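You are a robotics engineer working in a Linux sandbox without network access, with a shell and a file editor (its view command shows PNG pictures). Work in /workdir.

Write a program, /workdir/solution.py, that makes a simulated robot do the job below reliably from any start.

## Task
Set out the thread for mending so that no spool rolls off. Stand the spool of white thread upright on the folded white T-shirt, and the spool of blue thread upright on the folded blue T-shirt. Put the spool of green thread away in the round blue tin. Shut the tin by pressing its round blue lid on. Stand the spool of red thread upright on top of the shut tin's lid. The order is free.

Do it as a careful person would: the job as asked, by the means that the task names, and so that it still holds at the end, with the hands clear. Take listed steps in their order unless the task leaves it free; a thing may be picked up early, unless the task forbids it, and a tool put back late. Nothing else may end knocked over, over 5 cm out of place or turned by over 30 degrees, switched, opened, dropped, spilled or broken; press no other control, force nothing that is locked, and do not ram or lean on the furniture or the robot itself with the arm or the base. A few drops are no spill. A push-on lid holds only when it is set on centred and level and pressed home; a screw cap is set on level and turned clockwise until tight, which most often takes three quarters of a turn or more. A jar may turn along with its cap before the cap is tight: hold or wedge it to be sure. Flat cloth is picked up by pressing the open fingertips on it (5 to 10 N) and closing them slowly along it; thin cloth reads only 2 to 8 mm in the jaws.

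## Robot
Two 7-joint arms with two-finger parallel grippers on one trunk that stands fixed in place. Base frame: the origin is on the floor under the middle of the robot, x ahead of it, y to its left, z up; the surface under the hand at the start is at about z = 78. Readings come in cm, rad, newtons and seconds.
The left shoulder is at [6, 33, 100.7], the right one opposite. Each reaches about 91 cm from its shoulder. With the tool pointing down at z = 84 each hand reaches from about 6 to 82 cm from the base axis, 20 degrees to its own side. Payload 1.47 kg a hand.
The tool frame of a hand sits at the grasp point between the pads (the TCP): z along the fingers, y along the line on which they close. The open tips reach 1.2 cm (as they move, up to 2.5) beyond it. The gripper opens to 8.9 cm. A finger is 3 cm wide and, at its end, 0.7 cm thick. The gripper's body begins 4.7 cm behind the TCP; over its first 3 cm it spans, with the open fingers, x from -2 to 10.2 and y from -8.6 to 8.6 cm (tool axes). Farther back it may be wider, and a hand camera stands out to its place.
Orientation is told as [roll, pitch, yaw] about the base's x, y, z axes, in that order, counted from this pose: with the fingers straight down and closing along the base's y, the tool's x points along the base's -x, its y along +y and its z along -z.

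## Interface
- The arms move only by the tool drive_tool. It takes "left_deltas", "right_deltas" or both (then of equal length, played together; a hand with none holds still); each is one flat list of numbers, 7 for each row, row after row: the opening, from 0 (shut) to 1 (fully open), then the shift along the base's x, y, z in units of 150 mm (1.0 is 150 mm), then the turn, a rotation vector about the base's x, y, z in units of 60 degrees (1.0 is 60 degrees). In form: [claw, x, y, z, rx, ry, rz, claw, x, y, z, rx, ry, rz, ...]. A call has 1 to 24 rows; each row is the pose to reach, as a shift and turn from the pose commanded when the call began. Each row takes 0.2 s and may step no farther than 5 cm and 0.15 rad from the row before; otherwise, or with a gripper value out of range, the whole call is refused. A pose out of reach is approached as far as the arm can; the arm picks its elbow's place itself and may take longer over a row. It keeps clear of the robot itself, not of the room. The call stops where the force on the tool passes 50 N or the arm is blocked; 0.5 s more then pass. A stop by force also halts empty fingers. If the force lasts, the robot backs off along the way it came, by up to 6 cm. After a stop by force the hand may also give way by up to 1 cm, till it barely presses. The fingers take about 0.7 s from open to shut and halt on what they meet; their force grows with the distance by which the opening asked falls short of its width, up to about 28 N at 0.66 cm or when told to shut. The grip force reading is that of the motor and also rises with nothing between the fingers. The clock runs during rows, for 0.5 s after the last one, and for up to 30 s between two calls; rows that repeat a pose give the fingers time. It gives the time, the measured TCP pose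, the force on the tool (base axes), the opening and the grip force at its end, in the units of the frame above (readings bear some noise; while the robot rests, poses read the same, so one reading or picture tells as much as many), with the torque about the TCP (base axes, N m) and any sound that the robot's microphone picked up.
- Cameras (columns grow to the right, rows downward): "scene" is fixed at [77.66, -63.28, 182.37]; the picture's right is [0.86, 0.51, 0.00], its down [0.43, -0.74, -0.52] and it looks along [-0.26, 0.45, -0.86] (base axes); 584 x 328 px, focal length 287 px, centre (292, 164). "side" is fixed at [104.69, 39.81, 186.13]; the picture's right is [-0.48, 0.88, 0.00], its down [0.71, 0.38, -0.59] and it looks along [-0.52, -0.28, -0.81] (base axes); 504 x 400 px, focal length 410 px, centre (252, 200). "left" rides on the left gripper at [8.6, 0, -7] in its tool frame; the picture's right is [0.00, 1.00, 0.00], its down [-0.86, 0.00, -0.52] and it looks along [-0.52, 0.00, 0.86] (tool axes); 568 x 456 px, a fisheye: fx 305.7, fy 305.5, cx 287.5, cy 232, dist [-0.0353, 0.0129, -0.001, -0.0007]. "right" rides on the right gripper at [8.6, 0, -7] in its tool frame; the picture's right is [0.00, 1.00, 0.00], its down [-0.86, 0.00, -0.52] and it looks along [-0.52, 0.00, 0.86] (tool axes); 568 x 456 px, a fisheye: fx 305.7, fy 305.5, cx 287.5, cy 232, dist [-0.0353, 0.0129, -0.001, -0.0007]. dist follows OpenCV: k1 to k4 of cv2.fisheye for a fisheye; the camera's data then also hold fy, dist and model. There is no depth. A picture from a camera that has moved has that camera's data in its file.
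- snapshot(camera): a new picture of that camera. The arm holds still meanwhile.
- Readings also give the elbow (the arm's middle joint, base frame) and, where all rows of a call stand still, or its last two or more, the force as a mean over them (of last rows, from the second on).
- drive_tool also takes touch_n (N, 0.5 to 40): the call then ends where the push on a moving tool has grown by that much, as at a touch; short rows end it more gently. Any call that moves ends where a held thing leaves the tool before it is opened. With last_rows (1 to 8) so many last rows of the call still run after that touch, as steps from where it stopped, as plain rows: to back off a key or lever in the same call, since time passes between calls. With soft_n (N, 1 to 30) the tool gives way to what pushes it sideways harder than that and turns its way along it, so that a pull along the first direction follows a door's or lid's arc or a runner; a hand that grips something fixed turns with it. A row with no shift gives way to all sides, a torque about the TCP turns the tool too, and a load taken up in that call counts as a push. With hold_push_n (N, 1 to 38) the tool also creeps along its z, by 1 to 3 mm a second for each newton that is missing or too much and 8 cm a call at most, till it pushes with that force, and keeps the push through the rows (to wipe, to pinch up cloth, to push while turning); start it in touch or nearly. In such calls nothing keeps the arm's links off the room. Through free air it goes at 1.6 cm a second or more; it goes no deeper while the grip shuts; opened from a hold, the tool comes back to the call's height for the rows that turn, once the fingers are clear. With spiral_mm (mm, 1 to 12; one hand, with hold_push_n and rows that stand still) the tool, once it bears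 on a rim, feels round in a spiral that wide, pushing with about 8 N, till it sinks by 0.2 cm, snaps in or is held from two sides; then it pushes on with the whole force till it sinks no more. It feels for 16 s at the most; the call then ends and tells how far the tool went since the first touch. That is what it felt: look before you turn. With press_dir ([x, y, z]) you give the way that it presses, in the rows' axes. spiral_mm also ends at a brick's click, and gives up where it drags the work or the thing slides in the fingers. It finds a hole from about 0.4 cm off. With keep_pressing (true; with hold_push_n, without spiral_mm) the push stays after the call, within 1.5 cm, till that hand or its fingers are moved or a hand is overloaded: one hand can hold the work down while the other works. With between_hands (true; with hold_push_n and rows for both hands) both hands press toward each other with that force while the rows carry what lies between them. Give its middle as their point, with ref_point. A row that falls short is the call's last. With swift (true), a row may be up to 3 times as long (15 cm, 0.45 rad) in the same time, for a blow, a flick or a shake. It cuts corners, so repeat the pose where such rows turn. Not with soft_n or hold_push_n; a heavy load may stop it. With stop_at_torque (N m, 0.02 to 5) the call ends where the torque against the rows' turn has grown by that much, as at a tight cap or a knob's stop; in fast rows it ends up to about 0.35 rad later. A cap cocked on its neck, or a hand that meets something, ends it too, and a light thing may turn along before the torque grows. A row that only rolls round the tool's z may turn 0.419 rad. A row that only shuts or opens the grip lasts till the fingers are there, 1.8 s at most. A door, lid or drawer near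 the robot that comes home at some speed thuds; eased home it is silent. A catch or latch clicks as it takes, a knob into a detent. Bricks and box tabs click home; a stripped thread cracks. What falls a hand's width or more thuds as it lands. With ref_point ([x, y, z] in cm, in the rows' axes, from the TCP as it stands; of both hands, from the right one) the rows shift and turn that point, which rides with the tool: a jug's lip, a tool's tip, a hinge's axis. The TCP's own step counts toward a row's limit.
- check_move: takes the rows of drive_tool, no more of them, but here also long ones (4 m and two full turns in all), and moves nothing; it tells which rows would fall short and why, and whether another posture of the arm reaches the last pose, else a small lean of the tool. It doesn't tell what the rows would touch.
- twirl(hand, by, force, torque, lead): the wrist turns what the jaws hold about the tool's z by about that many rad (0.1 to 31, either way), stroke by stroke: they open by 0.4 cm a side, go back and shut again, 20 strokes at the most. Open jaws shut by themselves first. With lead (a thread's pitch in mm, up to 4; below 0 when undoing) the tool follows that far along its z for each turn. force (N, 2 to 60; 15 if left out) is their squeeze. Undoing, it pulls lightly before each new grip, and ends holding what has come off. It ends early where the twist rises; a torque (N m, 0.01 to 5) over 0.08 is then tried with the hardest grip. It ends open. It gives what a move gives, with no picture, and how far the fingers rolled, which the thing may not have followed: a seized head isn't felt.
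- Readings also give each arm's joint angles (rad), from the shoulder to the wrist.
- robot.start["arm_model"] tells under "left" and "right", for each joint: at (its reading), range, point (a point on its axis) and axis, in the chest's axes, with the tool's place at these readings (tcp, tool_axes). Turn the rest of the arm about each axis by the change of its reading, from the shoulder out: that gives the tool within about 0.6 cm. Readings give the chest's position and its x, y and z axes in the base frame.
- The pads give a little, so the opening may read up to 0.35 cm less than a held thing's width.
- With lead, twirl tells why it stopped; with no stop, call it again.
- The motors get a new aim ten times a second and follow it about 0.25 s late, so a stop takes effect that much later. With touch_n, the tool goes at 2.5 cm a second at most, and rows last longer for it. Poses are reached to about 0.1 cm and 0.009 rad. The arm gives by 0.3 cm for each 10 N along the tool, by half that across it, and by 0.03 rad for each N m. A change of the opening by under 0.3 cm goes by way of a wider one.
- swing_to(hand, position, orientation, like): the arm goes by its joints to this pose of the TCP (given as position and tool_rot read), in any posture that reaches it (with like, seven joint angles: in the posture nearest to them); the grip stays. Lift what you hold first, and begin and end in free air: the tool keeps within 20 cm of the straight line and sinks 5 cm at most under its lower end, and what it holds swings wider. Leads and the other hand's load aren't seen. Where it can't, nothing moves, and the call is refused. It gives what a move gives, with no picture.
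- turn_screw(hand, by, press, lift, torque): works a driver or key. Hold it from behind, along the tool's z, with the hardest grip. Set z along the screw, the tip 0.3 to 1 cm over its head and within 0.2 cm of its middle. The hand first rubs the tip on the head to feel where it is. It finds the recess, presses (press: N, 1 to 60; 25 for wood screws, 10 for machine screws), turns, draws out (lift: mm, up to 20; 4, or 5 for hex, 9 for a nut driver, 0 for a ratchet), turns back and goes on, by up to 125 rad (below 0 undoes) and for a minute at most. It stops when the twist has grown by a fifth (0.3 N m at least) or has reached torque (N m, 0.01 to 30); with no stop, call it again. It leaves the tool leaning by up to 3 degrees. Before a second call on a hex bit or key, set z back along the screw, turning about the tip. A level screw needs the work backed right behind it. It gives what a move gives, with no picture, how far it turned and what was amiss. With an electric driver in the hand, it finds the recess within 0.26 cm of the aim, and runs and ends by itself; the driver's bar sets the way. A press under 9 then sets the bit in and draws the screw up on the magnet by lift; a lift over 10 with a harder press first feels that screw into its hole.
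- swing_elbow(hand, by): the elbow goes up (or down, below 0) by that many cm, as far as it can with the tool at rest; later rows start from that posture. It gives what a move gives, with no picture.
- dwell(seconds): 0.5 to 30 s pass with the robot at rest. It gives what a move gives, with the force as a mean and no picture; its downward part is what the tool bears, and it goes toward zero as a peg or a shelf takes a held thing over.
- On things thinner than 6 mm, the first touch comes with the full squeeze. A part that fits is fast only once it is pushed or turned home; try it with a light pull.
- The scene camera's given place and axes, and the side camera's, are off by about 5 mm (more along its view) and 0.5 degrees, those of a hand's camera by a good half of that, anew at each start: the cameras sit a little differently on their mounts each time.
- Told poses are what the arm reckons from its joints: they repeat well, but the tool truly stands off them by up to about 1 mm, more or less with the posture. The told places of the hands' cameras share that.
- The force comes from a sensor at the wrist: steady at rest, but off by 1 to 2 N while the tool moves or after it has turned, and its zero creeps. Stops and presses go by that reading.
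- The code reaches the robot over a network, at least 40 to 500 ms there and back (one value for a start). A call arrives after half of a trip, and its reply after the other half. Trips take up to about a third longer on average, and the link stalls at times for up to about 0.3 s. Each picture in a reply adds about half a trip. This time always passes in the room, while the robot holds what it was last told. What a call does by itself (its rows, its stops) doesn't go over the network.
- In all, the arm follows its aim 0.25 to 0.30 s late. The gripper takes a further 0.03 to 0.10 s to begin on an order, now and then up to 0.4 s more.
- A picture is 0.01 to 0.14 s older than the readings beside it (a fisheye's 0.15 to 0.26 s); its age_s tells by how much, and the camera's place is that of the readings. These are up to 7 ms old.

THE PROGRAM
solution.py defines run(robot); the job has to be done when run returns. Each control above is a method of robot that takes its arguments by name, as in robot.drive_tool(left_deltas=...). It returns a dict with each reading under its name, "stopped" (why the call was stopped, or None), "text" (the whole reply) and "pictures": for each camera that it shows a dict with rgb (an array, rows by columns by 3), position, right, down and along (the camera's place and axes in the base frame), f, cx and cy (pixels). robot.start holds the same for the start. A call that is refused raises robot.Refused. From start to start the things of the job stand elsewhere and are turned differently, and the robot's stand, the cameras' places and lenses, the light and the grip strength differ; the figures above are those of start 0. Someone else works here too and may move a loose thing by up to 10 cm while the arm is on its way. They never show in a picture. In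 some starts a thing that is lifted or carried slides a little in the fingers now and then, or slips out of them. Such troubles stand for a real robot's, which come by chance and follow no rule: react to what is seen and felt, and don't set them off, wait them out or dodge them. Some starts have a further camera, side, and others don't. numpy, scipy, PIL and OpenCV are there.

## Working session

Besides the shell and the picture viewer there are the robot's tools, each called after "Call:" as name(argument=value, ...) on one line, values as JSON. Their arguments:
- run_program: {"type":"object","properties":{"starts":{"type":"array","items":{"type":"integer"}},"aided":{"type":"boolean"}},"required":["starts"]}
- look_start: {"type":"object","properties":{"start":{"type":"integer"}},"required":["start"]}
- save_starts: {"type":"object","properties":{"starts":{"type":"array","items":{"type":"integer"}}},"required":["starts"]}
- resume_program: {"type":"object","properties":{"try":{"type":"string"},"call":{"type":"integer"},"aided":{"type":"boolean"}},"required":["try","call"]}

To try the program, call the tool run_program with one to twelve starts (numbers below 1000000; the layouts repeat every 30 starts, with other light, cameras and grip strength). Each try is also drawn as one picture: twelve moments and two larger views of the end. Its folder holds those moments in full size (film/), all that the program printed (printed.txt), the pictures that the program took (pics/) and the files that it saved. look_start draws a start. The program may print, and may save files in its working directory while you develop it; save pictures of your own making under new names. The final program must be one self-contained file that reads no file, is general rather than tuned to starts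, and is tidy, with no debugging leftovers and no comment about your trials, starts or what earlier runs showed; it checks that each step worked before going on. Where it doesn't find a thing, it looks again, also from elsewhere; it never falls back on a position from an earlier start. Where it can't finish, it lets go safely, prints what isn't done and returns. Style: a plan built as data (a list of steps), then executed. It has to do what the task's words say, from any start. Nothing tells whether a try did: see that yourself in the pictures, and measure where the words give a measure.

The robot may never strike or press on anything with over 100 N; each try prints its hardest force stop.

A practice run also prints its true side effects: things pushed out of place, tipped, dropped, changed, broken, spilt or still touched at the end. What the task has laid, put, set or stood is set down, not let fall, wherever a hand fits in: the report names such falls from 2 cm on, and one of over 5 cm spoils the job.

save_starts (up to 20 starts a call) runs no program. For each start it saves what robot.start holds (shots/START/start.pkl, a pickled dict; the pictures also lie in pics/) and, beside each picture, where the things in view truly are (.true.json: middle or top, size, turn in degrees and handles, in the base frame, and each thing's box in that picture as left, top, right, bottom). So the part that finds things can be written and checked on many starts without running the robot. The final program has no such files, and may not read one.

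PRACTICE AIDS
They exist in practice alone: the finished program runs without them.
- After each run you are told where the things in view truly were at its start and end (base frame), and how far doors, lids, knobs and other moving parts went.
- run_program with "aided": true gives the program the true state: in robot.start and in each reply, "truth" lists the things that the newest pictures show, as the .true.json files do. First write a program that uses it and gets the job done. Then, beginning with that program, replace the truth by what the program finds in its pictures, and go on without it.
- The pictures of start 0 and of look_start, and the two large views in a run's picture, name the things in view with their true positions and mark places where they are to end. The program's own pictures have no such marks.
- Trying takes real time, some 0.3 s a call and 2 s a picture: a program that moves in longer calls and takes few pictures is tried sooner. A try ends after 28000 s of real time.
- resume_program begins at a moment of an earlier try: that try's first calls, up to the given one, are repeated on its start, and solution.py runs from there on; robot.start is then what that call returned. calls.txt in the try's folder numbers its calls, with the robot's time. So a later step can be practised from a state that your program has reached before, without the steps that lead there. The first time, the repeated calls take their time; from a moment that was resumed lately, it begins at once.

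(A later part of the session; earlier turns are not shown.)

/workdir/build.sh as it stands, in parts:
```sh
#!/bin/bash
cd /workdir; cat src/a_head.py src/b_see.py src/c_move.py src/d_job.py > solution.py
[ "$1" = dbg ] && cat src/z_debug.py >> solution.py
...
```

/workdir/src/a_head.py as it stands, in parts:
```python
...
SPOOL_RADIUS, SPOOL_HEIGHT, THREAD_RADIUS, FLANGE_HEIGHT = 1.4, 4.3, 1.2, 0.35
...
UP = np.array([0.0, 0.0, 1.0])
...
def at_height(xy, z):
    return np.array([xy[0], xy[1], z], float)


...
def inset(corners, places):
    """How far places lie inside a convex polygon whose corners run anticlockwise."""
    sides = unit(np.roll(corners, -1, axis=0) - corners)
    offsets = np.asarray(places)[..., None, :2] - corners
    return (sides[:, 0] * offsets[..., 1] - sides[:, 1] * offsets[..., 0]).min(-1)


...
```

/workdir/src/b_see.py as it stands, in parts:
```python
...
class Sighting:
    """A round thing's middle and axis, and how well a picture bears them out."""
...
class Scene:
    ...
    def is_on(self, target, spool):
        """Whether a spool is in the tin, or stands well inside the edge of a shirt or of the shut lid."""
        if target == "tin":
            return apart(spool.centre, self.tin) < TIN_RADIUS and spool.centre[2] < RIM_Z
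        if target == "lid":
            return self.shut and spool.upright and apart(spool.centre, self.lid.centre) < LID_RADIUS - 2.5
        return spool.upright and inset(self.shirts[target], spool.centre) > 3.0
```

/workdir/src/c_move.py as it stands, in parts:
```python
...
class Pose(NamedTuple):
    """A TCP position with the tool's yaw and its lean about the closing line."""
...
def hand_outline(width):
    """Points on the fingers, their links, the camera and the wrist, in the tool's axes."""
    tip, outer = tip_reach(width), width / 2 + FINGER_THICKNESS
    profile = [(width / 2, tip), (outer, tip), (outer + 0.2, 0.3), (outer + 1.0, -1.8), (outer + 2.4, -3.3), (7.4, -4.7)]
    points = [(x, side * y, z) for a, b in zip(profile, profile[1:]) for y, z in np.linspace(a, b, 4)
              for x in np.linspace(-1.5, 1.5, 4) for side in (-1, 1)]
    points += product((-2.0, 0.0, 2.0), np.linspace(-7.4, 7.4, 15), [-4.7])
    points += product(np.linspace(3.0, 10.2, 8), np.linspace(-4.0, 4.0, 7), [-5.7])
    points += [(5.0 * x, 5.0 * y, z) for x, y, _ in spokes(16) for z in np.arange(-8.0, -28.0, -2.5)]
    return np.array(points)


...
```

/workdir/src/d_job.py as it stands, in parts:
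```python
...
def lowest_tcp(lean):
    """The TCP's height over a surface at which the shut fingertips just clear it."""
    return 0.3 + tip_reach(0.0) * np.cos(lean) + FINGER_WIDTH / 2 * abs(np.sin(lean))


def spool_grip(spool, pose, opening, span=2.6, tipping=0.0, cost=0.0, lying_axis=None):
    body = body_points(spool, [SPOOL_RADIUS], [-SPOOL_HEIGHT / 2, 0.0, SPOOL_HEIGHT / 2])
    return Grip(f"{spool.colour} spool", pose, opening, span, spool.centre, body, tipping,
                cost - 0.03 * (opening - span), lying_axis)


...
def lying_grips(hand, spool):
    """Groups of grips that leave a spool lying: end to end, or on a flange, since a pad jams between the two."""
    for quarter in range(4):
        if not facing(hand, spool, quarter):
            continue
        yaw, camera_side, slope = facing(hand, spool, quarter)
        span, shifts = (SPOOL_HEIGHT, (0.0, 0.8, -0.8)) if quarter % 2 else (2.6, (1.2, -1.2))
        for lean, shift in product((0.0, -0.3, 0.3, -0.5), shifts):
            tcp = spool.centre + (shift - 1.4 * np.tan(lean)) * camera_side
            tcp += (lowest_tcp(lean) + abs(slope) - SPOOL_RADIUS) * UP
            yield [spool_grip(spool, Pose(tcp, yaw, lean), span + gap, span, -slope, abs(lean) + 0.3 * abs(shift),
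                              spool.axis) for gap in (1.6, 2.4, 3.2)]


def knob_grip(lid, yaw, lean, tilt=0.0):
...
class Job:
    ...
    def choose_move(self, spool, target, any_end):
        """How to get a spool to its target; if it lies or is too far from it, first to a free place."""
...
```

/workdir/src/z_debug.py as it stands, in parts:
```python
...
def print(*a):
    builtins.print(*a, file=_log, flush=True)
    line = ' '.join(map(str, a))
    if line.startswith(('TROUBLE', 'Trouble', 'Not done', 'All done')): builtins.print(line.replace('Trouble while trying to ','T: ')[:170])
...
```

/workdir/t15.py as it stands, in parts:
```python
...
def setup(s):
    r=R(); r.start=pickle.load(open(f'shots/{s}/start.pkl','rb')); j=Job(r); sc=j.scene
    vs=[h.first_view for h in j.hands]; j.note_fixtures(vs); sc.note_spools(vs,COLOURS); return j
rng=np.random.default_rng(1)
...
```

```bash
cd /workdir && sed -n '1,/^rng=/p' t15.py > t16.py && cat >> t16.py <<'E'
for s in map(int,sys.argv[1:]):
    j=setup(s); sc=j.scene
    for c in ('white','blue'): sc.spools.pop(c,None)
    for kind in ('upright','tangent','radial','any'):
        out=[]
        for gap in (0,0.7,1.4,2.1,3.0):
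            ok=0
            for k in range(10):
                a=k*0.63+0.1; u=np.array([np.cos(a),np.sin(a),0]); t=np.cross(UP,u)
                b=rng.uniform(0.3,1.2); ax={'upright':UP,'tangent':t,'radial':u,'any':np.cos(b)*u+np.sin(b)*t}[kind]
                r=9.5-1.4
                if kind!='upright':
                    n=np.cross(UP,ax); r=9.0
                    while max(np.linalg.norm(r*u+i*2.15*ax+q*1.4*n) for i in(1,-1) for q in (1,-1))>9.5: r-=0.02
                p=at_height(sc.tin+(r-gap)*u,78.4+(2.15 if kind=='upright' else 1.4))
                sp=Sighting(p,ax,1,'green'); sc.spools['green']=sp
                ok+=j.choose_move(sp,'tin',False) is not None
            out.append(ok)
        print(s,kind,out)
E
time python3 t16.py 7
```

```text
7 upright [10, 10, 0, 10, 10]
7 tangent [0, 7, 7, 7, 10]
7 radial [7, 7, 10, 10, 10]
7 any [0, 0, 0, 0, 0]
real	1m8.129s
user	1m10.506s
sys	0m0.442s
```

```bash
cd /workdir && python3 - <<'E'
p='src/c_move.py'; s=open(p).read()
s=s.replace('''    """Points on the fingers, their links, the camera and the wrist, in the tool's axes."""''','''    """Points on the fingers and between their tips, on their links, the camera and the wrist, in the tool's axes."""''')
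s=s.replace('''    profile = [(width / 2, tip), (outer, tip), (outer + 0.2, 0.3), (outer + 1.0, -1.8), (outer + 2.4, -3.3), (7.4, -4.7)]
''','''    profile = [(0.0, tip), (width / 2, tip), (outer, tip), (outer + 0.2, 0.3), (outer + 1.0, -1.8),
               (outer + 2.4, -3.3), (7.4, -4.7)]
''')
open(p,'w').write(s)
p='src/d_job.py'; s=open(p).read()
s=s.replace('''        for lean, shift in product((0.0, -0.3, 0.3, -0.5), shifts):
            tcp = spool.centre + (shift - 1.4 * np.tan(lean)) * camera_side
            tcp += (lowest_tcp(lean) + abs(slope) - SPOOL_RADIUS) * UP
            yield [spool_grip(spool, Pose(tcp, yaw, lean), span + gap, span, -slope, abs(lean) + 0.3 * abs(shift),
                              spool.axis) for gap in (1.6, 2.4, 3.2)]
''','''        for lean, shift in product((0.0, -0.3, 0.3, -0.5), shifts):
            tcp = spool.centre + (shift - 1.4 * np.tan(lean)) * camera_side
            tcp += (lowest_tcp(lean) + abs(slope) - SPOOL_RADIUS) * UP
            yield [spool_grip(spool, Pose(tcp + shallow * UP, yaw, lean), span + gap, span, -slope,
                              abs(lean) + 0.3 * abs(shift) + shallow, spool.axis)
                   for gap in (1.6, 2.4, 3.2) for shallow in (0.0, 0.8)]
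''')
open(p,'w').write(s)
p='src/b_see.py'; s=open(p).read()
s=s.replace("inset(self.shirts[target], spool.centre) > 3.0","inset(self.shirts[target], spool.centre) > 5.0")
open(p,'w').write(s)
E
sed -i 's/for gap in (0,0.7,1.4,2.1,3.0)/for gap in (0,1,2,3,4,5)/; s/range(10)/range(5)/; s/k\*0.63/k*1.26/' t16.py; python3 t16.py 7
```

```text
7 upright [0, 0, 5, 5, 5, 5]
7 tangent [0, 5, 5, 5, 5, 5]
7 radial [5, 5, 5, 5, 5, 5]
7 any [0, 0, 0, 0, 3, 5]
```

```bash
cd /workdir && ls && cat build.sh && wc -l src/*.py && cat src/a_head.py
```

```text
base.py
build.sh
dump.py
e0.py
e1.py
lg.sh
mont.py
old
pics
runs
sd.py
sd2.py
shots
solution.py
src
start0
t13.py
t14.py
t15.py
t16.py
t2.py
t3.py
t4.py
t5.py
t6.py
t7.py
t8.py
t_see.py
ts1.py
ts10.py
ts11.py
ts12.py
ts13.py
ts14.py
ts2.py
ts3.py
ts4.py
ts5.py
ts6.py
ts7.py
ts8.py
ts9.py
tv.py
v
#!/bin/bash
cd /workdir; cat src/a_head.py src/b_see.py src/c_move.py src/d_job.py > solution.py
[ "$1" = dbg ] && cat src/z_debug.py >> solution.py
[ -n "$2" ] && cat src/$2.py >> solution.py
[ -n "$3" ] && echo "$3" >> solution.py
python3 -c "import ast;ast.parse(open('solution.py').read())"; wc -l solution.py
   98 src/a_head.py
  555 src/b_see.py
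  203 src/c_move.py
  602 src/d_job.py
   49 src/x_probe.py
   19 src/y_off.py
   19 src/y_slip.py
   84 src/z_debug.py
 1629 total
"""Sets out four spools of thread: two on folded shirts, one in a tin, one on the shut tin.

PLAN lists the steps. Before each one both hand cameras survey the table; a step that goes wrong is
taken up again from what is then seen. Lengths are in cm, angles in rad and forces in N, in the
robot's base frame unless named otherwise.
"""
from collections import Counter
from dataclasses import dataclass
from functools import cache, cached_property, partial
from itertools import product
from operator import itemgetter
from typing import Callable, NamedTuple

import cv2
import numpy as np
from scipy import ndimage
from scipy.spatial.transform import Rotation

TABLE_Z = 78.0
WORK_AREA = ((22.0, 86.0), (-72.0, 72.0))
SPOOL_RADIUS, SPOOL_HEIGHT, THREAD_RADIUS, FLANGE_HEIGHT = 1.4, 4.3, 1.2, 0.35
SHIRT_SIZE, SHIRT_Z = (28.0, 33.0), TABLE_Z + 2.0
TIN_RADIUS, TIN_FLOOR_Z, RIM_Z = 9.6, TABLE_Z + 0.4, TABLE_Z + 8.5
LID_RADIUS, LID_HEIGHT, LID_DOME, KNOB_RADIUS, KNOB_HEIGHT = 9.82, 1.65, 0.2, 1.1, 1.75
LOOSE_LID_Z, SHUT_LID_Z, LID_WEIGHT = TABLE_Z + LID_HEIGHT, RIM_Z + 0.25, 1.2
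COLOURS = {"white", "blue", "green", "red"}

UP = np.array([0.0, 0.0, 1.0])
TOOL_DOWN = np.diag([-1.0, 1.0, -1.0])
FULL_WIDTH, FINGER_WIDTH, FINGER_THICKNESS = 8.9, 3.0, 0.8
ARM_LENGTH, WRIST_LENGTH, WRIST_OFFSET, ARM_GIVE = 64.7, 24.7, 7.6, 0.04
EASY_REACH, SAFE_Z, RELEASE_GAP = 62.0, 97.0, 2.6

# How far the last joint may be wound, counted from the direction in which the arm points.
LEAST_TURN, SIDEWAYS_TURN, MOST_TURN = 0.65, 1.6, 5.6
HANDY_TURNS = LEAST_TURN + np.arange(24) * np.pi / 24

# Leans that lengthen the reach, and the one at which a lying spool is taken to be stood up.
REACHING_LEANS, RAISING_LEAN = (0.0, -0.12, -0.24, -0.34), -0.55

# High spots and yaws of the left hand; the right hand's are mirrored.
PARK, ASIDE = ((36.0, 24.0, 113.0), 0.1), ((30.0, 44.0, 110.0), 0.8)
OTHER_OUTLOOKS = [((46.0, 4.0, 110.0), 0.1), ((46.0, 40.0, 112.0), 0.85)]

MOST_ROUNDS, MOST_TROUBLES = 36, 6


class Trouble(Exception):
    """A step went otherwise than planned; it is taken up again after a fresh look."""


def unit(v):
    return v / np.maximum(np.linalg.norm(v, axis=-1, keepdims=True), 1e-9)


def wrapped(angle, period=2 * np.pi):
    return (angle + period / 2) % period - period / 2


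def at_height(xy, z):
    return np.array([xy[0], xy[1], z], float)


def apart(a, b):
    """The level distance between places."""
    return np.linalg.norm(np.asarray(a)[..., :2] - np.asarray(b)[..., :2], axis=-1)


def spokes(count):
    """Level unit vectors spread evenly round a circle."""
    angles = 2 * np.pi * np.arange(count) / count
    return np.stack([np.cos(angles), np.sin(angles), np.zeros(count)], -1)


def raster(cell, around=None, radius=0.0):
    """Places on the table in a square raster, over the whole work area or round one place."""
    spans = WORK_AREA if around is None else [(c - radius, c + radius) for c in around[:2]]
    x, y = np.meshgrid(*(np.arange(a, b, cell) for a, b in spans), indexing="ij")
    return np.dstack([x, y, np.full(x.shape, TABLE_Z)])


def inset(corners, places):
    """How far places lie inside a convex polygon whose corners run anticlockwise."""
    sides = unit(np.roll(corners, -1, axis=0) - corners)
    offsets = np.asarray(places)[..., None, :2] - corners
    return (sides[:, 0] * offsets[..., 1] - sides[:, 1] * offsets[..., 0]).min(-1)


def tip_reach(width):
    """How far the fingertips stand beyond the TCP at this opening."""
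    return 2.45 - 1.35 * (width / FULL_WIDTH) ** 3


def tool_rotation(yaw, lean):
    """The tool turned by yaw and leaning about its closing line; a lean below 0 lowers the camera's side."""
    return Rotation.from_euler("xyz", [0.0, lean, yaw]).as_matrix() @ TOOL_DOWN
```

```bash
cd /workdir && cat src/b_see.py
```

```text
# ---------------------------------------------------------------- seeing

CLOSE, FAR = 28.0, 66.0


def arc(radius, height, first, last, count):
    """Points and tangents of an arc about a round thing's axis; at 0 degrees it faces the camera."""
    return [[(radius * np.cos(a), radius * np.sin(a), height), (-np.sin(a), np.cos(a), 0.0)]
            for a in np.radians(np.linspace(first, last, count))]


SPOOL_OUTLINE = np.array(
    arc(SPOOL_RADIUS, SPOOL_HEIGHT / 2, 100, 260, 9)
    + arc(SPOOL_RADIUS, -SPOOL_HEIGHT / 2, -70, 70, 7)
    + arc(SPOOL_RADIUS, SPOOL_HEIGHT / 2 - FLANGE_HEIGHT, -65, 65, 7)
    + arc(THREAD_RADIUS, FLANGE_HEIGHT - SPOOL_HEIGHT / 2, -50, 50, 5)
    + [[(0.0, side * THREAD_RADIUS, height), UP] for side in (-1, 1) for height in np.linspace(-1.3, 1.0, 5)])
LID_FROM_ABOVE = np.array(arc(LID_RADIUS, 0.0, 0, 352, 44) + arc(KNOB_RADIUS, KNOB_HEIGHT, 0, 324, 10))
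LID_FROM_ASIDE = np.array(
    arc(LID_RADIUS, 0.0, 85, 275, 26) + arc(LID_RADIUS, -LID_HEIGHT, -70, 70, 18)
    + arc(KNOB_RADIUS, KNOB_HEIGHT, 90, 270, 6))
TIN_OUTLINE = np.array(arc(TIN_RADIUS, 0.0, 0, 351, 40) + arc(TIN_RADIUS, TABLE_Z - RIM_Z, -70, 70, 14))
RIM_OUTLINE = TIN_OUTLINE[:40]


@dataclass
class Sighting:
    """A round thing's middle and axis, and how well a picture bears them out."""
    centre: np.ndarray
    axis: np.ndarray
    score: float
    colour: str = None

    @property
    def upright(self):
        return self.axis[2] > 0.9999


def tones(rgb):
    """Logarithmic colours, in which contrasts don't depend on the light's strength."""
    return np.log(rgb + 12.0)


def whiteness(rgb):
    return tones(rgb).min(-1)


def blueness(rgb):
    other = rgb[..., :2].max(-1)
    return (rgb[..., 2] - other) / (rgb[..., 2] + other + 12.0)


class View:
    """A picture from a hand's fisheye camera, with the hand's own parts masked."""

    def __init__(self, picture, tcp, rotation, width, mount_error=(0.0, 0.0, 0.0)):
        self.tcp, self.rotation, self.width = tcp, rotation, width
        self.rgb = cv2.GaussianBlur(np.asarray(picture["rgb"], np.float32), (0, 0), 0.7)
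        self.origin = np.asarray(picture["position"], float) + rotation @ mount_error
        self.axes = np.array([picture[k] for k in ("right", "down", "along")], float)
        self.focal = np.float32([picture["f"], picture.get("fy", picture["f"])])
        self.centre = np.float32([picture["cx"], picture["cy"]])
        self.bend = np.float32([*picture["dist"][::-1], 1.0])

    @cached_property
    def free(self):
        """Which pixels show the room and not the hand."""
        rows, columns = self.rgb.shape[:2]
        v, u = np.mgrid[:rows, :columns]
        free = (np.hypot(u - self.centre[0], v - self.centre[1]) < 1.02 * self.focal[0]).astype(np.uint8)
        free[int(0.89 * rows):] = 0
        inner, tip = self.width / 2 - 0.15, tip_reach(self.width) + 0.25
        finger = [(inner, tip), (inner + 1.1, tip), (inner + 2.0, -1.0), (inner, -3.0), (inner + 2.0, -3.0)]
        link = [(inner, -1.0), (inner + 2.0, -1.0), (inner + 4.5, -3.2), (inner + 4.5, -5.0), (inner, -5.0)]
        for part, side in product((finger, link), (-1, 1)):
            corners = np.array([(x, side * y, z) for x in (-1.7, 1.7) for y, z in part])
            hull = cv2.convexHull(self.project(self.tcp + corners @ self.rotation.T).astype(np.int32))
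            cv2.fillConvexPoly(free, hull, 0)
        return free

    @cached_property
    def edges(self):
        """Each pixel's edge direction (a doubled angle, of length near 1 if clear of the grain) and whether it's free."""
        down, right = np.gradient(tones(self.rgb), axis=(0, 1))
        xx, yy, xy = (cv2.GaussianBlur(p.sum(-1), (0, 0), 0.8) for p in (right * right, down * down, right * down))
        grain = np.percentile((xx + yy)[self.free > 0], 30) + 1e-6
        free = ndimage.binary_erosion(self.free, iterations=2)
        weight = free / (xx + yy + 2 * grain)
        return np.dstack([weight * (xx - yy), weight * 2 * xy, free]).astype(np.float32)

    @cached_property
    def white_level(self):
        return np.percentile(whiteness(self.rgb), 99.5)

    def project(self, points):
        x, y, z = np.tensordot(self.axes, points - self.origin, (1, -1)).astype(np.float32)
        off_axis = np.maximum(np.sqrt(x * x + y * y), 1e-9)
        angle = np.minimum(np.arctan2(off_axis, z), 1.4)
        scale = angle * np.polyval(self.bend, angle * angle) / off_axis
        return np.stack([x * scale * self.focal[0] + self.centre[0], y * scale * self.focal[1] + self.centre[1]], -1)

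    def sample(self, points):
        """The colours at an array of points, and which of the points are in sight."""
        pixels = self.project(points).reshape(-1, points.shape[-2], 2)
        colours = cv2.remap(self.rgb, pixels, None, cv2.INTER_LINEAR, borderMode=cv2.BORDER_REPLICATE)
        seen = cv2.remap(self.free, pixels, None, cv2.INTER_NEAREST) > 0
        return colours.reshape(points.shape), seen.reshape(points.shape[:-1])

    def frames(self, centres, axes):
        """For round things: the radius that faces the camera, the one across it, and the axis' nearer end."""
        sight = self.origin - centres
        along = (axes * sight).sum(-1, keepdims=True)
        facing, axes = unit(sight - along * axes), np.where(along < 0, -axes, axes)
        return np.stack([facing, np.cross(axes, facing), axes], -2)

    def agreement(self, outline, centres, axes):
        """How well the edges follow an outline at each of many poses, up to 1; straight edges don't count."""
        frames = self.frames(centres, axes)
        points = centres[:, None] + outline[:, 0] @ frames
        pixels = self.project(points)
        x, y = np.moveaxis(self.project(points + 0.05 * outline[:, 1] @ frames) - pixels, -1, 0)
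        expected = np.dstack([y * y - x * x, -2 * x * y]) / (x * x + y * y + 1e-9)[..., None]
        found, seen = np.split(cv2.remap(self.edges, pixels, None, cv2.INTER_LINEAR), [2], axis=-1)
        expected = seen * (expected - (seen * expected).sum(1, keepdims=True) / (seen.sum(1, keepdims=True) + 1e-6))
        return (found * expected).sum((1, 2)) / np.maximum((expected ** 2).sum((1, 2)), 0.75 * len(outline))

    def search(self, outline, centres, axes, count):
        """The poses, out of those given, that agree best with the edges; one for each place."""
        centres, axes = (a.reshape(-1, 3) for a in np.broadcast_arrays(centres, axes))
        scores = np.concatenate([[]] + [self.agreement(outline, centres[i:i + 2000], axes[i:i + 2000])
                                        for i in range(0, len(centres), 2000)])
        found = []
        while len(found) < count and scores.max(initial=0.0) > 0.25:
            best = scores.argmax()
            found.append(Sighting(centres[best], axes[best], scores[best]))
            scores[apart(centres, centres[best]) < 2.0] = 0.0
        return found

    def settle(self, outline, guess, depth=0.0, tilt=0.0):
        """Refines a pose in ever smaller steps; depth and tilt say how free it is along the sight and to turn."""
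        centre, axis, random = guess.centre, guess.axis, np.random.default_rng(0)
        for step in (0.25, 0.2, 0.15, 0.1, 0.06, 0.03):
            shift, slide, turn = (step * random.normal(size=(250, n)) for n in (3, 1, 3))
            centres = centre + shift * [1, 1, 0] + depth * slide * unit(self.origin - centre)
            axes = unit(axis + tilt * turn)
            best = np.argsort(self.agreement(outline, centres, axes))[-8:]
            centre, axis = centres[best].mean(0), unit(axes[best].mean(0))
        return Sighting(centre, axis, self.agreement(outline, centre[None], axis[None])[0])

    def slid_to(self, point, z):
        """The point at height z on the same line of sight."""
        return self.origin + (point - self.origin) * (z - self.origin[2]) / (point[2] - self.origin[2])

    def distance(self, points):
        return np.linalg.norm(points - self.origin, axis=-1)

    def blue_share(self, points):
        """The share of these points that look blue, or None if few of them are in sight."""
        if len(points) < 20:
            return None
        rgb, seen = self.sample(points)
        return float(np.mean(blueness(rgb)[seen] > 0.15)) if seen.sum() >= 20 else None


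class FixedView(View):
    """A picture from the fixed camera, whose plain lens is told as a fisheye's series for the tangent."""

    def __init__(self, picture):
        super().__init__({"dist": [1 / 3, 2 / 15, 17 / 315, 62 / 2835], **picture}, None, np.eye(3), 0.0)
        self.free = np.ones(self.rgb.shape[:2], np.uint8)


def find_mount_error(views):
    """How far a hand's camera sits off its told place (tool axes), from the outline of the black fingers."""
    def outline(width):
        inner, outer, tip, half = width / 2, width / 2 + FINGER_THICKNESS, tip_reach(width), FINGER_WIDTH / 2
        edges = [((half, outer, tip - 0.2), (half, outer, tip - 1.3), (0, 1, 0)),
                 ((half, inner + 0.2, tip), (half, outer - 0.15, tip), (0, 0, 1)),
                 ((half - 0.5, inner, tip), (0.3 - half, inner, tip), (0, -1, 0.6)),
                 ((-half, inner, tip - 0.5), (-half, inner, tip - 3.0), (0, -1, 0))]
        pairs = np.array([(point, outward) for a, b, outward in edges for point in np.linspace(a, b, 6)])
        pairs = np.concatenate([pairs, pairs * [1, -1, 1]])
        return pairs[:, 0], pairs[:, 1]

    def contrast(errors, gap):
        total = 0.0
        for view in views:
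            points, outward = outline(view.width)
            inside, outside = (
                tones(view.sample(view.tcp + (points + k * outward - errors[:, None]) @ view.rotation.T)[0].max(-1))
                for k in (-gap, gap))
            total = total + np.clip(outside - inside, -0.2, 0.8).mean(-1)
        return total

    frame = views[0].axes @ views[0].rotation
    best = np.zeros(3)
    for step in (0.16, 0.04, 0.015):
        across, along = np.arange(-7, 8) * step, np.arange(-7, 8) * 2 * step
        errors = best + np.stack(np.meshgrid(across, across, along), -1).reshape(-1, 3) @ frame
        best = errors[contrast(errors, max(step, 0.05)).argmax()]
    return best


def fit_circle(view, guess, radius, skirt=0.0):
    """The exact centre of a level circle of known radius, or the guess itself if too few edges agree.

    A skirt hangs below the circle: where it faces the camera, its lower edge is the outline.
    """
    rays, centre = spokes(180), guess
    for band in (1.0, 0.5, 0.4):
        offsets = np.arange(-band, band + 1e-6, 0.025)
        base = centre - skirt * (rays @ (view.origin - centre) > radius)[:, None] * UP
        rgb, seen = view.sample(base[:, None] + rays[:, None] * (radius + offsets)[None, :, None])
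        pixel = view.distance(centre) / view.focal[0] / 0.025
        slope = ndimage.gaussian_filter1d(tones(rgb), 0.6 * pixel, axis=1, order=1) * pixel
        energy = ndimage.gaussian_filter((slope ** 2).sum(-1), (0.7, pixel), mode=("wrap", "nearest"))
        best = energy.argmax(1)
        usable = seen.all(1) & (energy.max(1) > 0.012 ** 2) & (best > 0) & (best < len(offsets) - 1)
        if usable.sum() < 40:
            return guess
        found = (radius + offsets[best])[usable]
        terms = np.column_stack([rays[usable, :2], np.ones(usable.sum())])
        picks = np.random.default_rng(0).integers(len(found), size=(200, 3))
        trials = np.einsum("nij,nj->ni", np.linalg.pinv(terms[picks]), found[picks])
        agree = np.abs(trials @ terms.T - found) < max(0.06, 0.025 * pixel)
        agree = agree[agree.sum(1).argmax()]
        dx, dy, size = np.linalg.lstsq(terms[agree], found[agree], rcond=None)[0]
        if abs(size - radius) > 1.5:
            return guess
        centre = view.origin + (centre + [dx, dy, 0.0] - view.origin) * radius / size
    return centre if agree.sum() >= 50 else guess


def best_of(sightings):
    return max((s for s in sightings if s), key=lambda s: s.score, default=None)


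def disc_points(view, disc, radius):
    rings = spokes(24)[None] * np.linspace(0.3, 0.9, 6)[:, None, None] * radius
    return disc.centre + rings.reshape(-1, 3) @ view.frames(disc.centre, disc.axis)


def find_tin(view):
    """The middle of the open tin's rim, or None. The tin is blue outside and bare inside."""
    def is_tin(rim):
        facing = spokes(48)[spokes(48) @ (view.origin - rim.centre) > TIN_RADIUS + 3.0]
        wall = rim.centre + TIN_RADIUS * facing[None] - np.arange(1.5, 7.0)[:, None, None] * UP
        outside, inside = view.blue_share(wall.reshape(-1, 3)), view.blue_share(disc_points(view, rim, TIN_RADIUS))
        return rim.score > 0.55 and inside is not None and inside < 0.15 and (outside is None or outside > 0.25)

    places = raster(0.4) + (RIM_Z - TABLE_Z) * UP
    guesses = view.search(RIM_OUTLINE, places[view.distance(places) < FAR], UP, 4)
    tin = best_of(filter(is_tin, (view.settle(RIM_OUTLINE, guess) for guess in guesses)))
    if tin and view.distance(tin.centre) < CLOSE:
        tin.centre = at_height(fit_circle(view, tin.centre, TIN_RADIUS), RIM_Z)
    return tin


def shows_tin_moved(view, tin):
    """Whether a view from afar shows the tin clearly off the place where it was."""
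    found = view.search(TIN_OUTLINE, raster(0.4, tin, 13.0) + (RIM_Z - TABLE_Z) * UP, UP, 1)
    return any(rim.score > 0.55 and apart(rim.centre, tin) > 3.0 for rim in found)


def find_lid(view, centres, axes):
    """The middle and axis of the blue lid's top, sought from the given poses; or None. A level lid is likelier."""
    def is_lid(lid):
        return lid.score > 0.6 and (view.blue_share(disc_points(view, lid, LID_RADIUS)) or 0.0) > 0.3

    def levelled(lid):
        close = view.distance(lid.centre) < CLOSE
        level = min((LOOSE_LID_Z, SHUT_LID_Z), key=lambda z: abs(z - lid.centre[2]))
        if np.arccos(lid.axis[2]) > (0.12 if close else 0.2) or abs(lid.centre[2] - level) > (1.0 if close else 1.8):
            return lid
        centre = fit_circle(view, lid.centre, LID_RADIUS, LID_HEIGHT) if close else view.slid_to(lid.centre, level)
        return Sighting(at_height(centre, level), UP, lid.score + 0.08)

    under = np.linalg.norm(np.cross(view.origin - centres, axes), axis=-1) < LID_RADIUS + 3.0
    aside = ~under & (view.distance(centres) < FAR)
    lids = [view.settle(outline, guess, 3.0, 0.25)
            for outline, poses in ((LID_FROM_ABOVE, under), (LID_FROM_ASIDE, aside))
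            for guess in view.search(outline, centres[poses], axes[poses], 4)]
    return best_of(map(levelled, filter(is_lid, lids)))


def colour_name(rgb):
    """Names a thread's colour, given as a share of the flange's white."""
    red, green, blue = rgb / rgb.mean()
    leads = {"red": red - max(green, blue), "green": green - max(red, blue), "blue": blue - max(red, green)}
    name = max(leads, key=leads.get)
    if leads[name] > 0.2:
        return name
    return "white" if leads[name] < 0.1 and rgb.mean() > 0.3 else None


def examine_spool(view, spool):
    """Tells whether an outline has a spool's white flanges, and names its thread.

    The hole in the top flange adds to the score; the axis of a lying spool is turned to point to that end.
    """
    def colours(parts):
        return view.sample(spool.centre + np.array(parts)[:, 0] @ frame)[0]

    frame = view.frames(spool.centre, spool.axis)
    side_on, _, end_on = frame @ unit(view.origin - spool.centre)
    end = SPOOL_HEIGHT / 2
    rims = arc(SPOOL_RADIUS, end - 0.17, -40, 40, 6) + arc(SPOOL_RADIUS, 0.17 - end, -40, 40, 6)
    flange = colours(arc(0.9, end, 0, 330, 12) if end_on > 0.35 else rims)
    white = np.median(flange, axis=0)
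    bare = end - FLANGE_HEIGHT - 0.2 - 0.3 * end_on / max(side_on, 0.01)
    if bare > 0.5:
        thread = colours([p for height in np.linspace(-1.2, bare, 5) for p in arc(THREAD_RADIUS, height, -25, 25, 3)])
        spool.colour = colour_name(np.median(thread, axis=0) / np.maximum(white, 1.0))
    middle = colours(arc(0.1, end, 0, 270, 4) + arc(0.25, end, 0, 315, 8))
    shows_hole = whiteness(middle).min() < whiteness(flange).min() - 0.08
    spool.score += 0.2 * (shows_hole and end_on > 0.35)
    if not spool.upright:
        spool.axis = frame[2] if shows_hole else -frame[2]
    return view.white_level - whiteness(white) < 1.15 and np.ptp(tones(white)) < 0.3


def find_spools(view, floors, support, lying):
    """The spools that stand, or those that lie, over these floor points; support(places) gives floor heights."""
    rise = SPOOL_RADIUS if lying else SPOOL_HEIGHT / 2
    places = floors + rise * UP
    places = places[(view.distance(places) < FAR) & view.sample(places)[1]]
    spools = []
    for guess in view.search(SPOOL_OUTLINE, places, spokes(24)[:12, None] if lying else UP, 20 if lying else 10):
        levels = support(guess.centre + 2.5 * spokes(8)) + rise
        by_a_step = np.ptp(levels) > 1.0 and view.distance(guess.centre) < CLOSE
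        spool = view.settle(SPOOL_OUTLINE, guess, 4.0 * by_a_step, 0.7 * lying * np.array([1, 1, by_a_step]))
        if by_a_step:
            z = spool.centre[2]
            z = np.clip(z, levels.min(), levels.max()) if lying else levels[np.abs(levels - z).argmin()]
            spool.centre = view.slid_to(spool.centre, z)
        if spool.score > 0.38 and not (lying and abs(spool.axis[2]) > 0.75) and examine_spool(view, spool):
            spools.append(spool)
    return spools


def distinct(found):
    """The best sighting of each spool, out of (sighting, view) pairs. A standing spool may also seem to lie."""
    kept = []
    for spool, view in sorted(found, key=lambda pair: -pair[0].score):
        line = UP if spool.upright else unit(view.origin - spool.centre)
        same = next((s for s in kept if np.linalg.norm(np.cross(s.centre - spool.centre, line)) < 2.4), None)
        if same is None:
            kept.append(spool)
        elif same.upright == spool.upright:
            same.colour = same.colour or spool.colour
    return kept


def find_shirt(view, colour):
    """The corners of the folded shirt of this colour, with a score; or None."""
    def mean(window):
        return cv2.filter2D(cloth, -1, window / window.sum(), borderType=cv2.BORDER_CONSTANT)

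    places = raster(1.0) + (SHIRT_Z - TABLE_Z) * UP
    rgb, seen = view.sample(places)
    if colour == "blue":
        cloth = np.clip(blueness(rgb) / 0.08 - 1.0, 0, 1)
    else:
        white = whiteness(rgb)
        brightest = ndimage.percentile_filter(white * seen, 25, size=19, mode="constant").max()
        least = max(np.percentile(white[seen], 40) + 0.2, brightest - 0.35)
        cloth = np.clip((white - least) / 0.25, 0, 1) * (tones(rgb).max(-1) - white < 0.3)
    cloth = seen * (cloth - 0.3)
    half = np.array(SHIRT_SIZE) / 2
    offsets = raster(1.0, (0.5, 0.5), 25.5)[..., :2]
    best = None
    for spoke in spokes(60)[:30]:
        axes = np.array([spoke[:2], [-spoke[1], spoke[0]]])
        beyond = (np.abs(offsets @ axes.T) - half).max(-1)
        score = mean(beyond < -0.5) - 0.5 * mean((beyond > 0) & (beyond < 2.0))
        centre = places.reshape(-1, 3)[score.argmax(), :2]
        if score.max() > (best[1] if best else 0.53):
            best = centre + (np.array([(1, 1), (-1, 1), (-1, -1), (1, -1)]) * half) @ axes, score.max()
    return best


# ---------------------------------------------------------------- what is where

class Terrain:
    """The heights of the table and the things on it, each thing widened by a margin."""
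    CELL = 0.2

    def __init__(self, heights, margin):
        size = 2 * round(margin / self.CELL) + 1
        self.heights = cv2.dilate(heights, cv2.getStructuringElement(cv2.MORPH_ELLIPSE, (size, size)))

    def headroom(self, points):
        """How far the lowest of a set of points stands over what is under it."""
        cells = np.rint((points[..., :2] - np.array(WORK_AREA)[:, 0]) / self.CELL).astype(int)
        cells = np.clip(cells, 0, np.array(self.heights.shape) - 1)
        return (points[..., 2] - self.heights[cells[..., 0], cells[..., 1]]).min(-1)


class Scene:
    """What the pictures have shown of the shirts, the tin, its lid and the spools."""

    def __init__(self):
        self.shirts, self.spools, self.unnamed = {}, {}, []
        self.tin = self.lid = self.lid_place = None
        self.shut = False

    def note_shirts(self, views):
        for colour in ("white", "blue"):
            found = [shirt for shirt in (find_shirt(view, colour) for view in views) if shirt]
            if found:
                self.shirts[colour] = max(found, key=lambda shirt: shirt[1])[0]

    def note_tin(self, views):
        """Takes the open tin's place from these views; tells whether they show it."""
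        tin = best_of(find_tin(view) for view in views)
        if tin:
            self.tin = tin.centre
        return tin is not None

    def note_lid(self, views, around=None):
        """Takes the lid's pose from these views; it may lie flat, rest on the tin or lean against it."""
        floors = raster(0.5, around, 14.0).reshape(-1, 3)
        rests = [(floors, LOOSE_LID_Z, 0.0), (floors, SHUT_LID_Z, 0.0)]
        middle = np.zeros(3) if self.tin is None else self.tin
        by_tin = floors[apart(floors, middle) < 24.0]
        rests += [(by_tin, SHUT_LID_Z + 0.5, tilt) for tilt in (0.12, 0.25)]
        rests += [(by_tin, TABLE_Z + LID_RADIUS * np.sin(tilt) + LID_HEIGHT * np.cos(tilt), tilt)
                  for tilt in np.arange(0.15, 1.0, 0.13)]
        centres = np.concatenate([places + (z - TABLE_Z) * UP for places, z, _ in rests])
        axes = np.concatenate([np.cos(tilt) * UP + np.sin(tilt) * unit((places - middle) * [1, 1, 0])
                               for places, _, tilt in rests])
        lid = best_of(find_lid(view, centres, axes) for view in views)
        if lid is None:
            return False
        self.shut = self.shut and lid.centre[2] > RIM_Z - 2.5
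        if self.shut:
            lid.centre, lid.axis = at_height(lid.centre, SHUT_LID_Z), UP
            self.tin = at_height(lid.centre, RIM_Z)
        self.lid = lid
        if self.lid_lies_flat or self.lid_place is None:
            self.lid_place = lid.centre
        return True

    def note_spools(self, views, wanted, around=None):
        """Takes the spools' poses from these views and gives the colours seen; a wanted one may also lie."""
        def seek(lying):
            return [(spool, view) for view in views for spool in find_spools(view, floors, self.support, lying)
                    if self.credible(view, spool)]

        floors = raster(0.4, around, 16.0)
        floors[..., 2] = self.support(floors)
        found = seek(lying=False)
        if not {spool.colour for spool, _ in found if spool.score > 0.8}.issuperset(wanted):
            found += seek(lying=True)
        spools = distinct(found)
        lost = COLOURS - {spool.colour for spool in spools} - set(self.spools)
        named = {}
        for spool in spools:
            if spool.colour is None and spool.upright and spool.score > 0.9 and len(lost) == 1:
                spool.colour = lost.pop()
            if spool.colour in (COLOURS if spool.upright else wanted) and not (spool.colour == "green" and self.shut):
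                named.setdefault(spool.colour, spool)
        self.spools.update(named)
        self.unnamed = [spool for spool in (spools if around is None else self.unnamed) if spool.colour is None
                        and all(apart(spool.centre, other.centre) > 2.4 for other in named.values())]
        return set(named)

    def credible(self, view, spool):
        """Whether a sighting is clear enough. One whose thread is hidden is named only by a known spool's place."""
        if self.tin_hides(view, spool.centre + SPOOL_RADIUS * UP):
            return False
        if self.lid and apart(spool.centre, self.lid.centre) < 2.0:
            return False
        if self.tin_hides(view, spool.centre - SPOOL_RADIUS * UP):
            spool.colour = None
        for colour, known in self.spools.items():
            if apart(known.centre, spool.centre) < 1.2 and known.upright == spool.upright:
                spool.colour = spool.colour or colour
                return spool.score > 0.56
        if spool.colour not in ("white", None):
            return spool.score > 0.68
        on_white_shirt = "white" in self.shirts and inset(self.shirts["white"], spool.centre) > 1.5
        return spool.score > (0.58 if on_white_shirt else 0.8)

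    def tin_hides(self, view, point):
        if self.tin is None or point[2] > RIM_Z:
            return False
        return (apart(view.slid_to(point, RIM_Z), self.tin) < TIN_RADIUS) != (apart(point, self.tin) < TIN_RADIUS)

    @property
    def lid_lies_flat(self):
        return self.lid.upright and self.lid.centre[2] < RIM_Z - 2.5

    def support(self, places, with_lid=True):
        """The heights of the surfaces on which a spool would rest at these places."""
        heights = np.full(places.shape[:-1], TABLE_Z, np.float32)
        for corners in self.shirts.values():
            heights[inset(corners, places) > -0.5] = SHIRT_Z
        if self.tin is not None:
            heights[apart(places, self.tin) < TIN_RADIUS] = TIN_FLOOR_Z
        if self.lid and with_lid:
            offsets = (places - self.lid.centre)[..., :2]
            rises = -offsets @ self.lid.axis[:2] / self.lid.axis[2]
            under = np.hypot(apart(places, self.lid.centre), rises) < LID_RADIUS + 0.1
            heights[under] = (self.lid.centre[2] + LID_DOME + rises)[under]
        return heights

    def heights(self, without=None, surveyed_to=0.0):
        """A raster of the heights that a hand has to clear. Behind the tin and at the sides anything may stand."""
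        places = raster(Terrain.CELL)
        heights = self.support(places, with_lid=without != "lid")
        posts = [(spool.centre + along * spool.axis, SPOOL_RADIUS, SPOOL_HEIGHT / 2 if spool.upright else SPOOL_RADIUS)
                 for spool in [*self.spools.values(), *self.unnamed] if without is None or spool.colour != without
                 for along in ([0.0] if spool.upright else [-1.2, 0.0, 1.2])]
        if self.lid and without != "lid":
            posts.append((self.lid.centre + KNOB_HEIGHT * self.lid.axis, KNOB_RADIUS + 0.1, 0.0))
        tops = [(apart(places, centre) < radius, centre[2] + rise) for centre, radius, rise in posts]
        if self.tin is not None:
            tops.append((np.abs(apart(places, self.tin) - TIN_RADIUS + 0.1) < 0.35, RIM_Z))
            tops.append((places[..., 0] > max(self.tin[0] + 15.0, surveyed_to), TABLE_Z + 14.0))
        for cells, z in tops:
            heights[cells] = np.maximum(heights[cells], z)
        heights[:, [0, -1]] = SAFE_Z
        return heights

    def places_for(self, target):
        """Where on a target a spool's foot may be set."""
        if target == "lid":
            return list(self.lid.centre + LID_DOME * UP + 3.7 * spokes(12))
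        if target == "tin":
            return [at_height(self.tin, TIN_FLOOR_Z)]
        return [at_height(self.shirts[target].mean(0), SHIRT_Z)]

    def free_places(self, spool):
        """Flat, open places between and on the shirts, the roomiest first."""
        places = raster(4.0).reshape(-1, 3)
        rings = self.support(places[:, None] + np.concatenate([5.0 * spokes(8), [UP]]))
        places[:, 2] = rings[:, -1]
        hull = cv2.convexHull(np.concatenate([*self.shirts.values()]).astype(np.float32))[:, 0]
        things = [(other.centre, SPOOL_HEIGHT / 2) for other in [*self.spools.values(), *self.unnamed]
                  if other is not spool] + [(self.tin, TIN_RADIUS), (self.lid.centre, LID_RADIUS - 2.0)]
        room = np.min([apart(places, centre) - radius for centre, radius in things], axis=0)
        merit = np.minimum(room, 12.0) - 0.1 * apart(places, spool.centre)
        usable = (np.ptp(rings, axis=1) < 0.1) & (inset(hull, places) > 6.0) & (room > 4.0)
        return list(places[usable][np.argsort(-merit[usable])])

    def is_on(self, target, spool):
        """Whether a spool is in the tin, or stands well inside the edge of a shirt or of the shut lid."""
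        if target == "tin":
            return apart(spool.centre, self.tin) < TIN_RADIUS and spool.centre[2] < RIM_Z
        if target == "lid":
            return self.shut and spool.upright and apart(spool.centre, self.lid.centre) < LID_RADIUS - 2.5
        return spool.upright and inset(self.shirts[target], spool.centre) > 5.0
```

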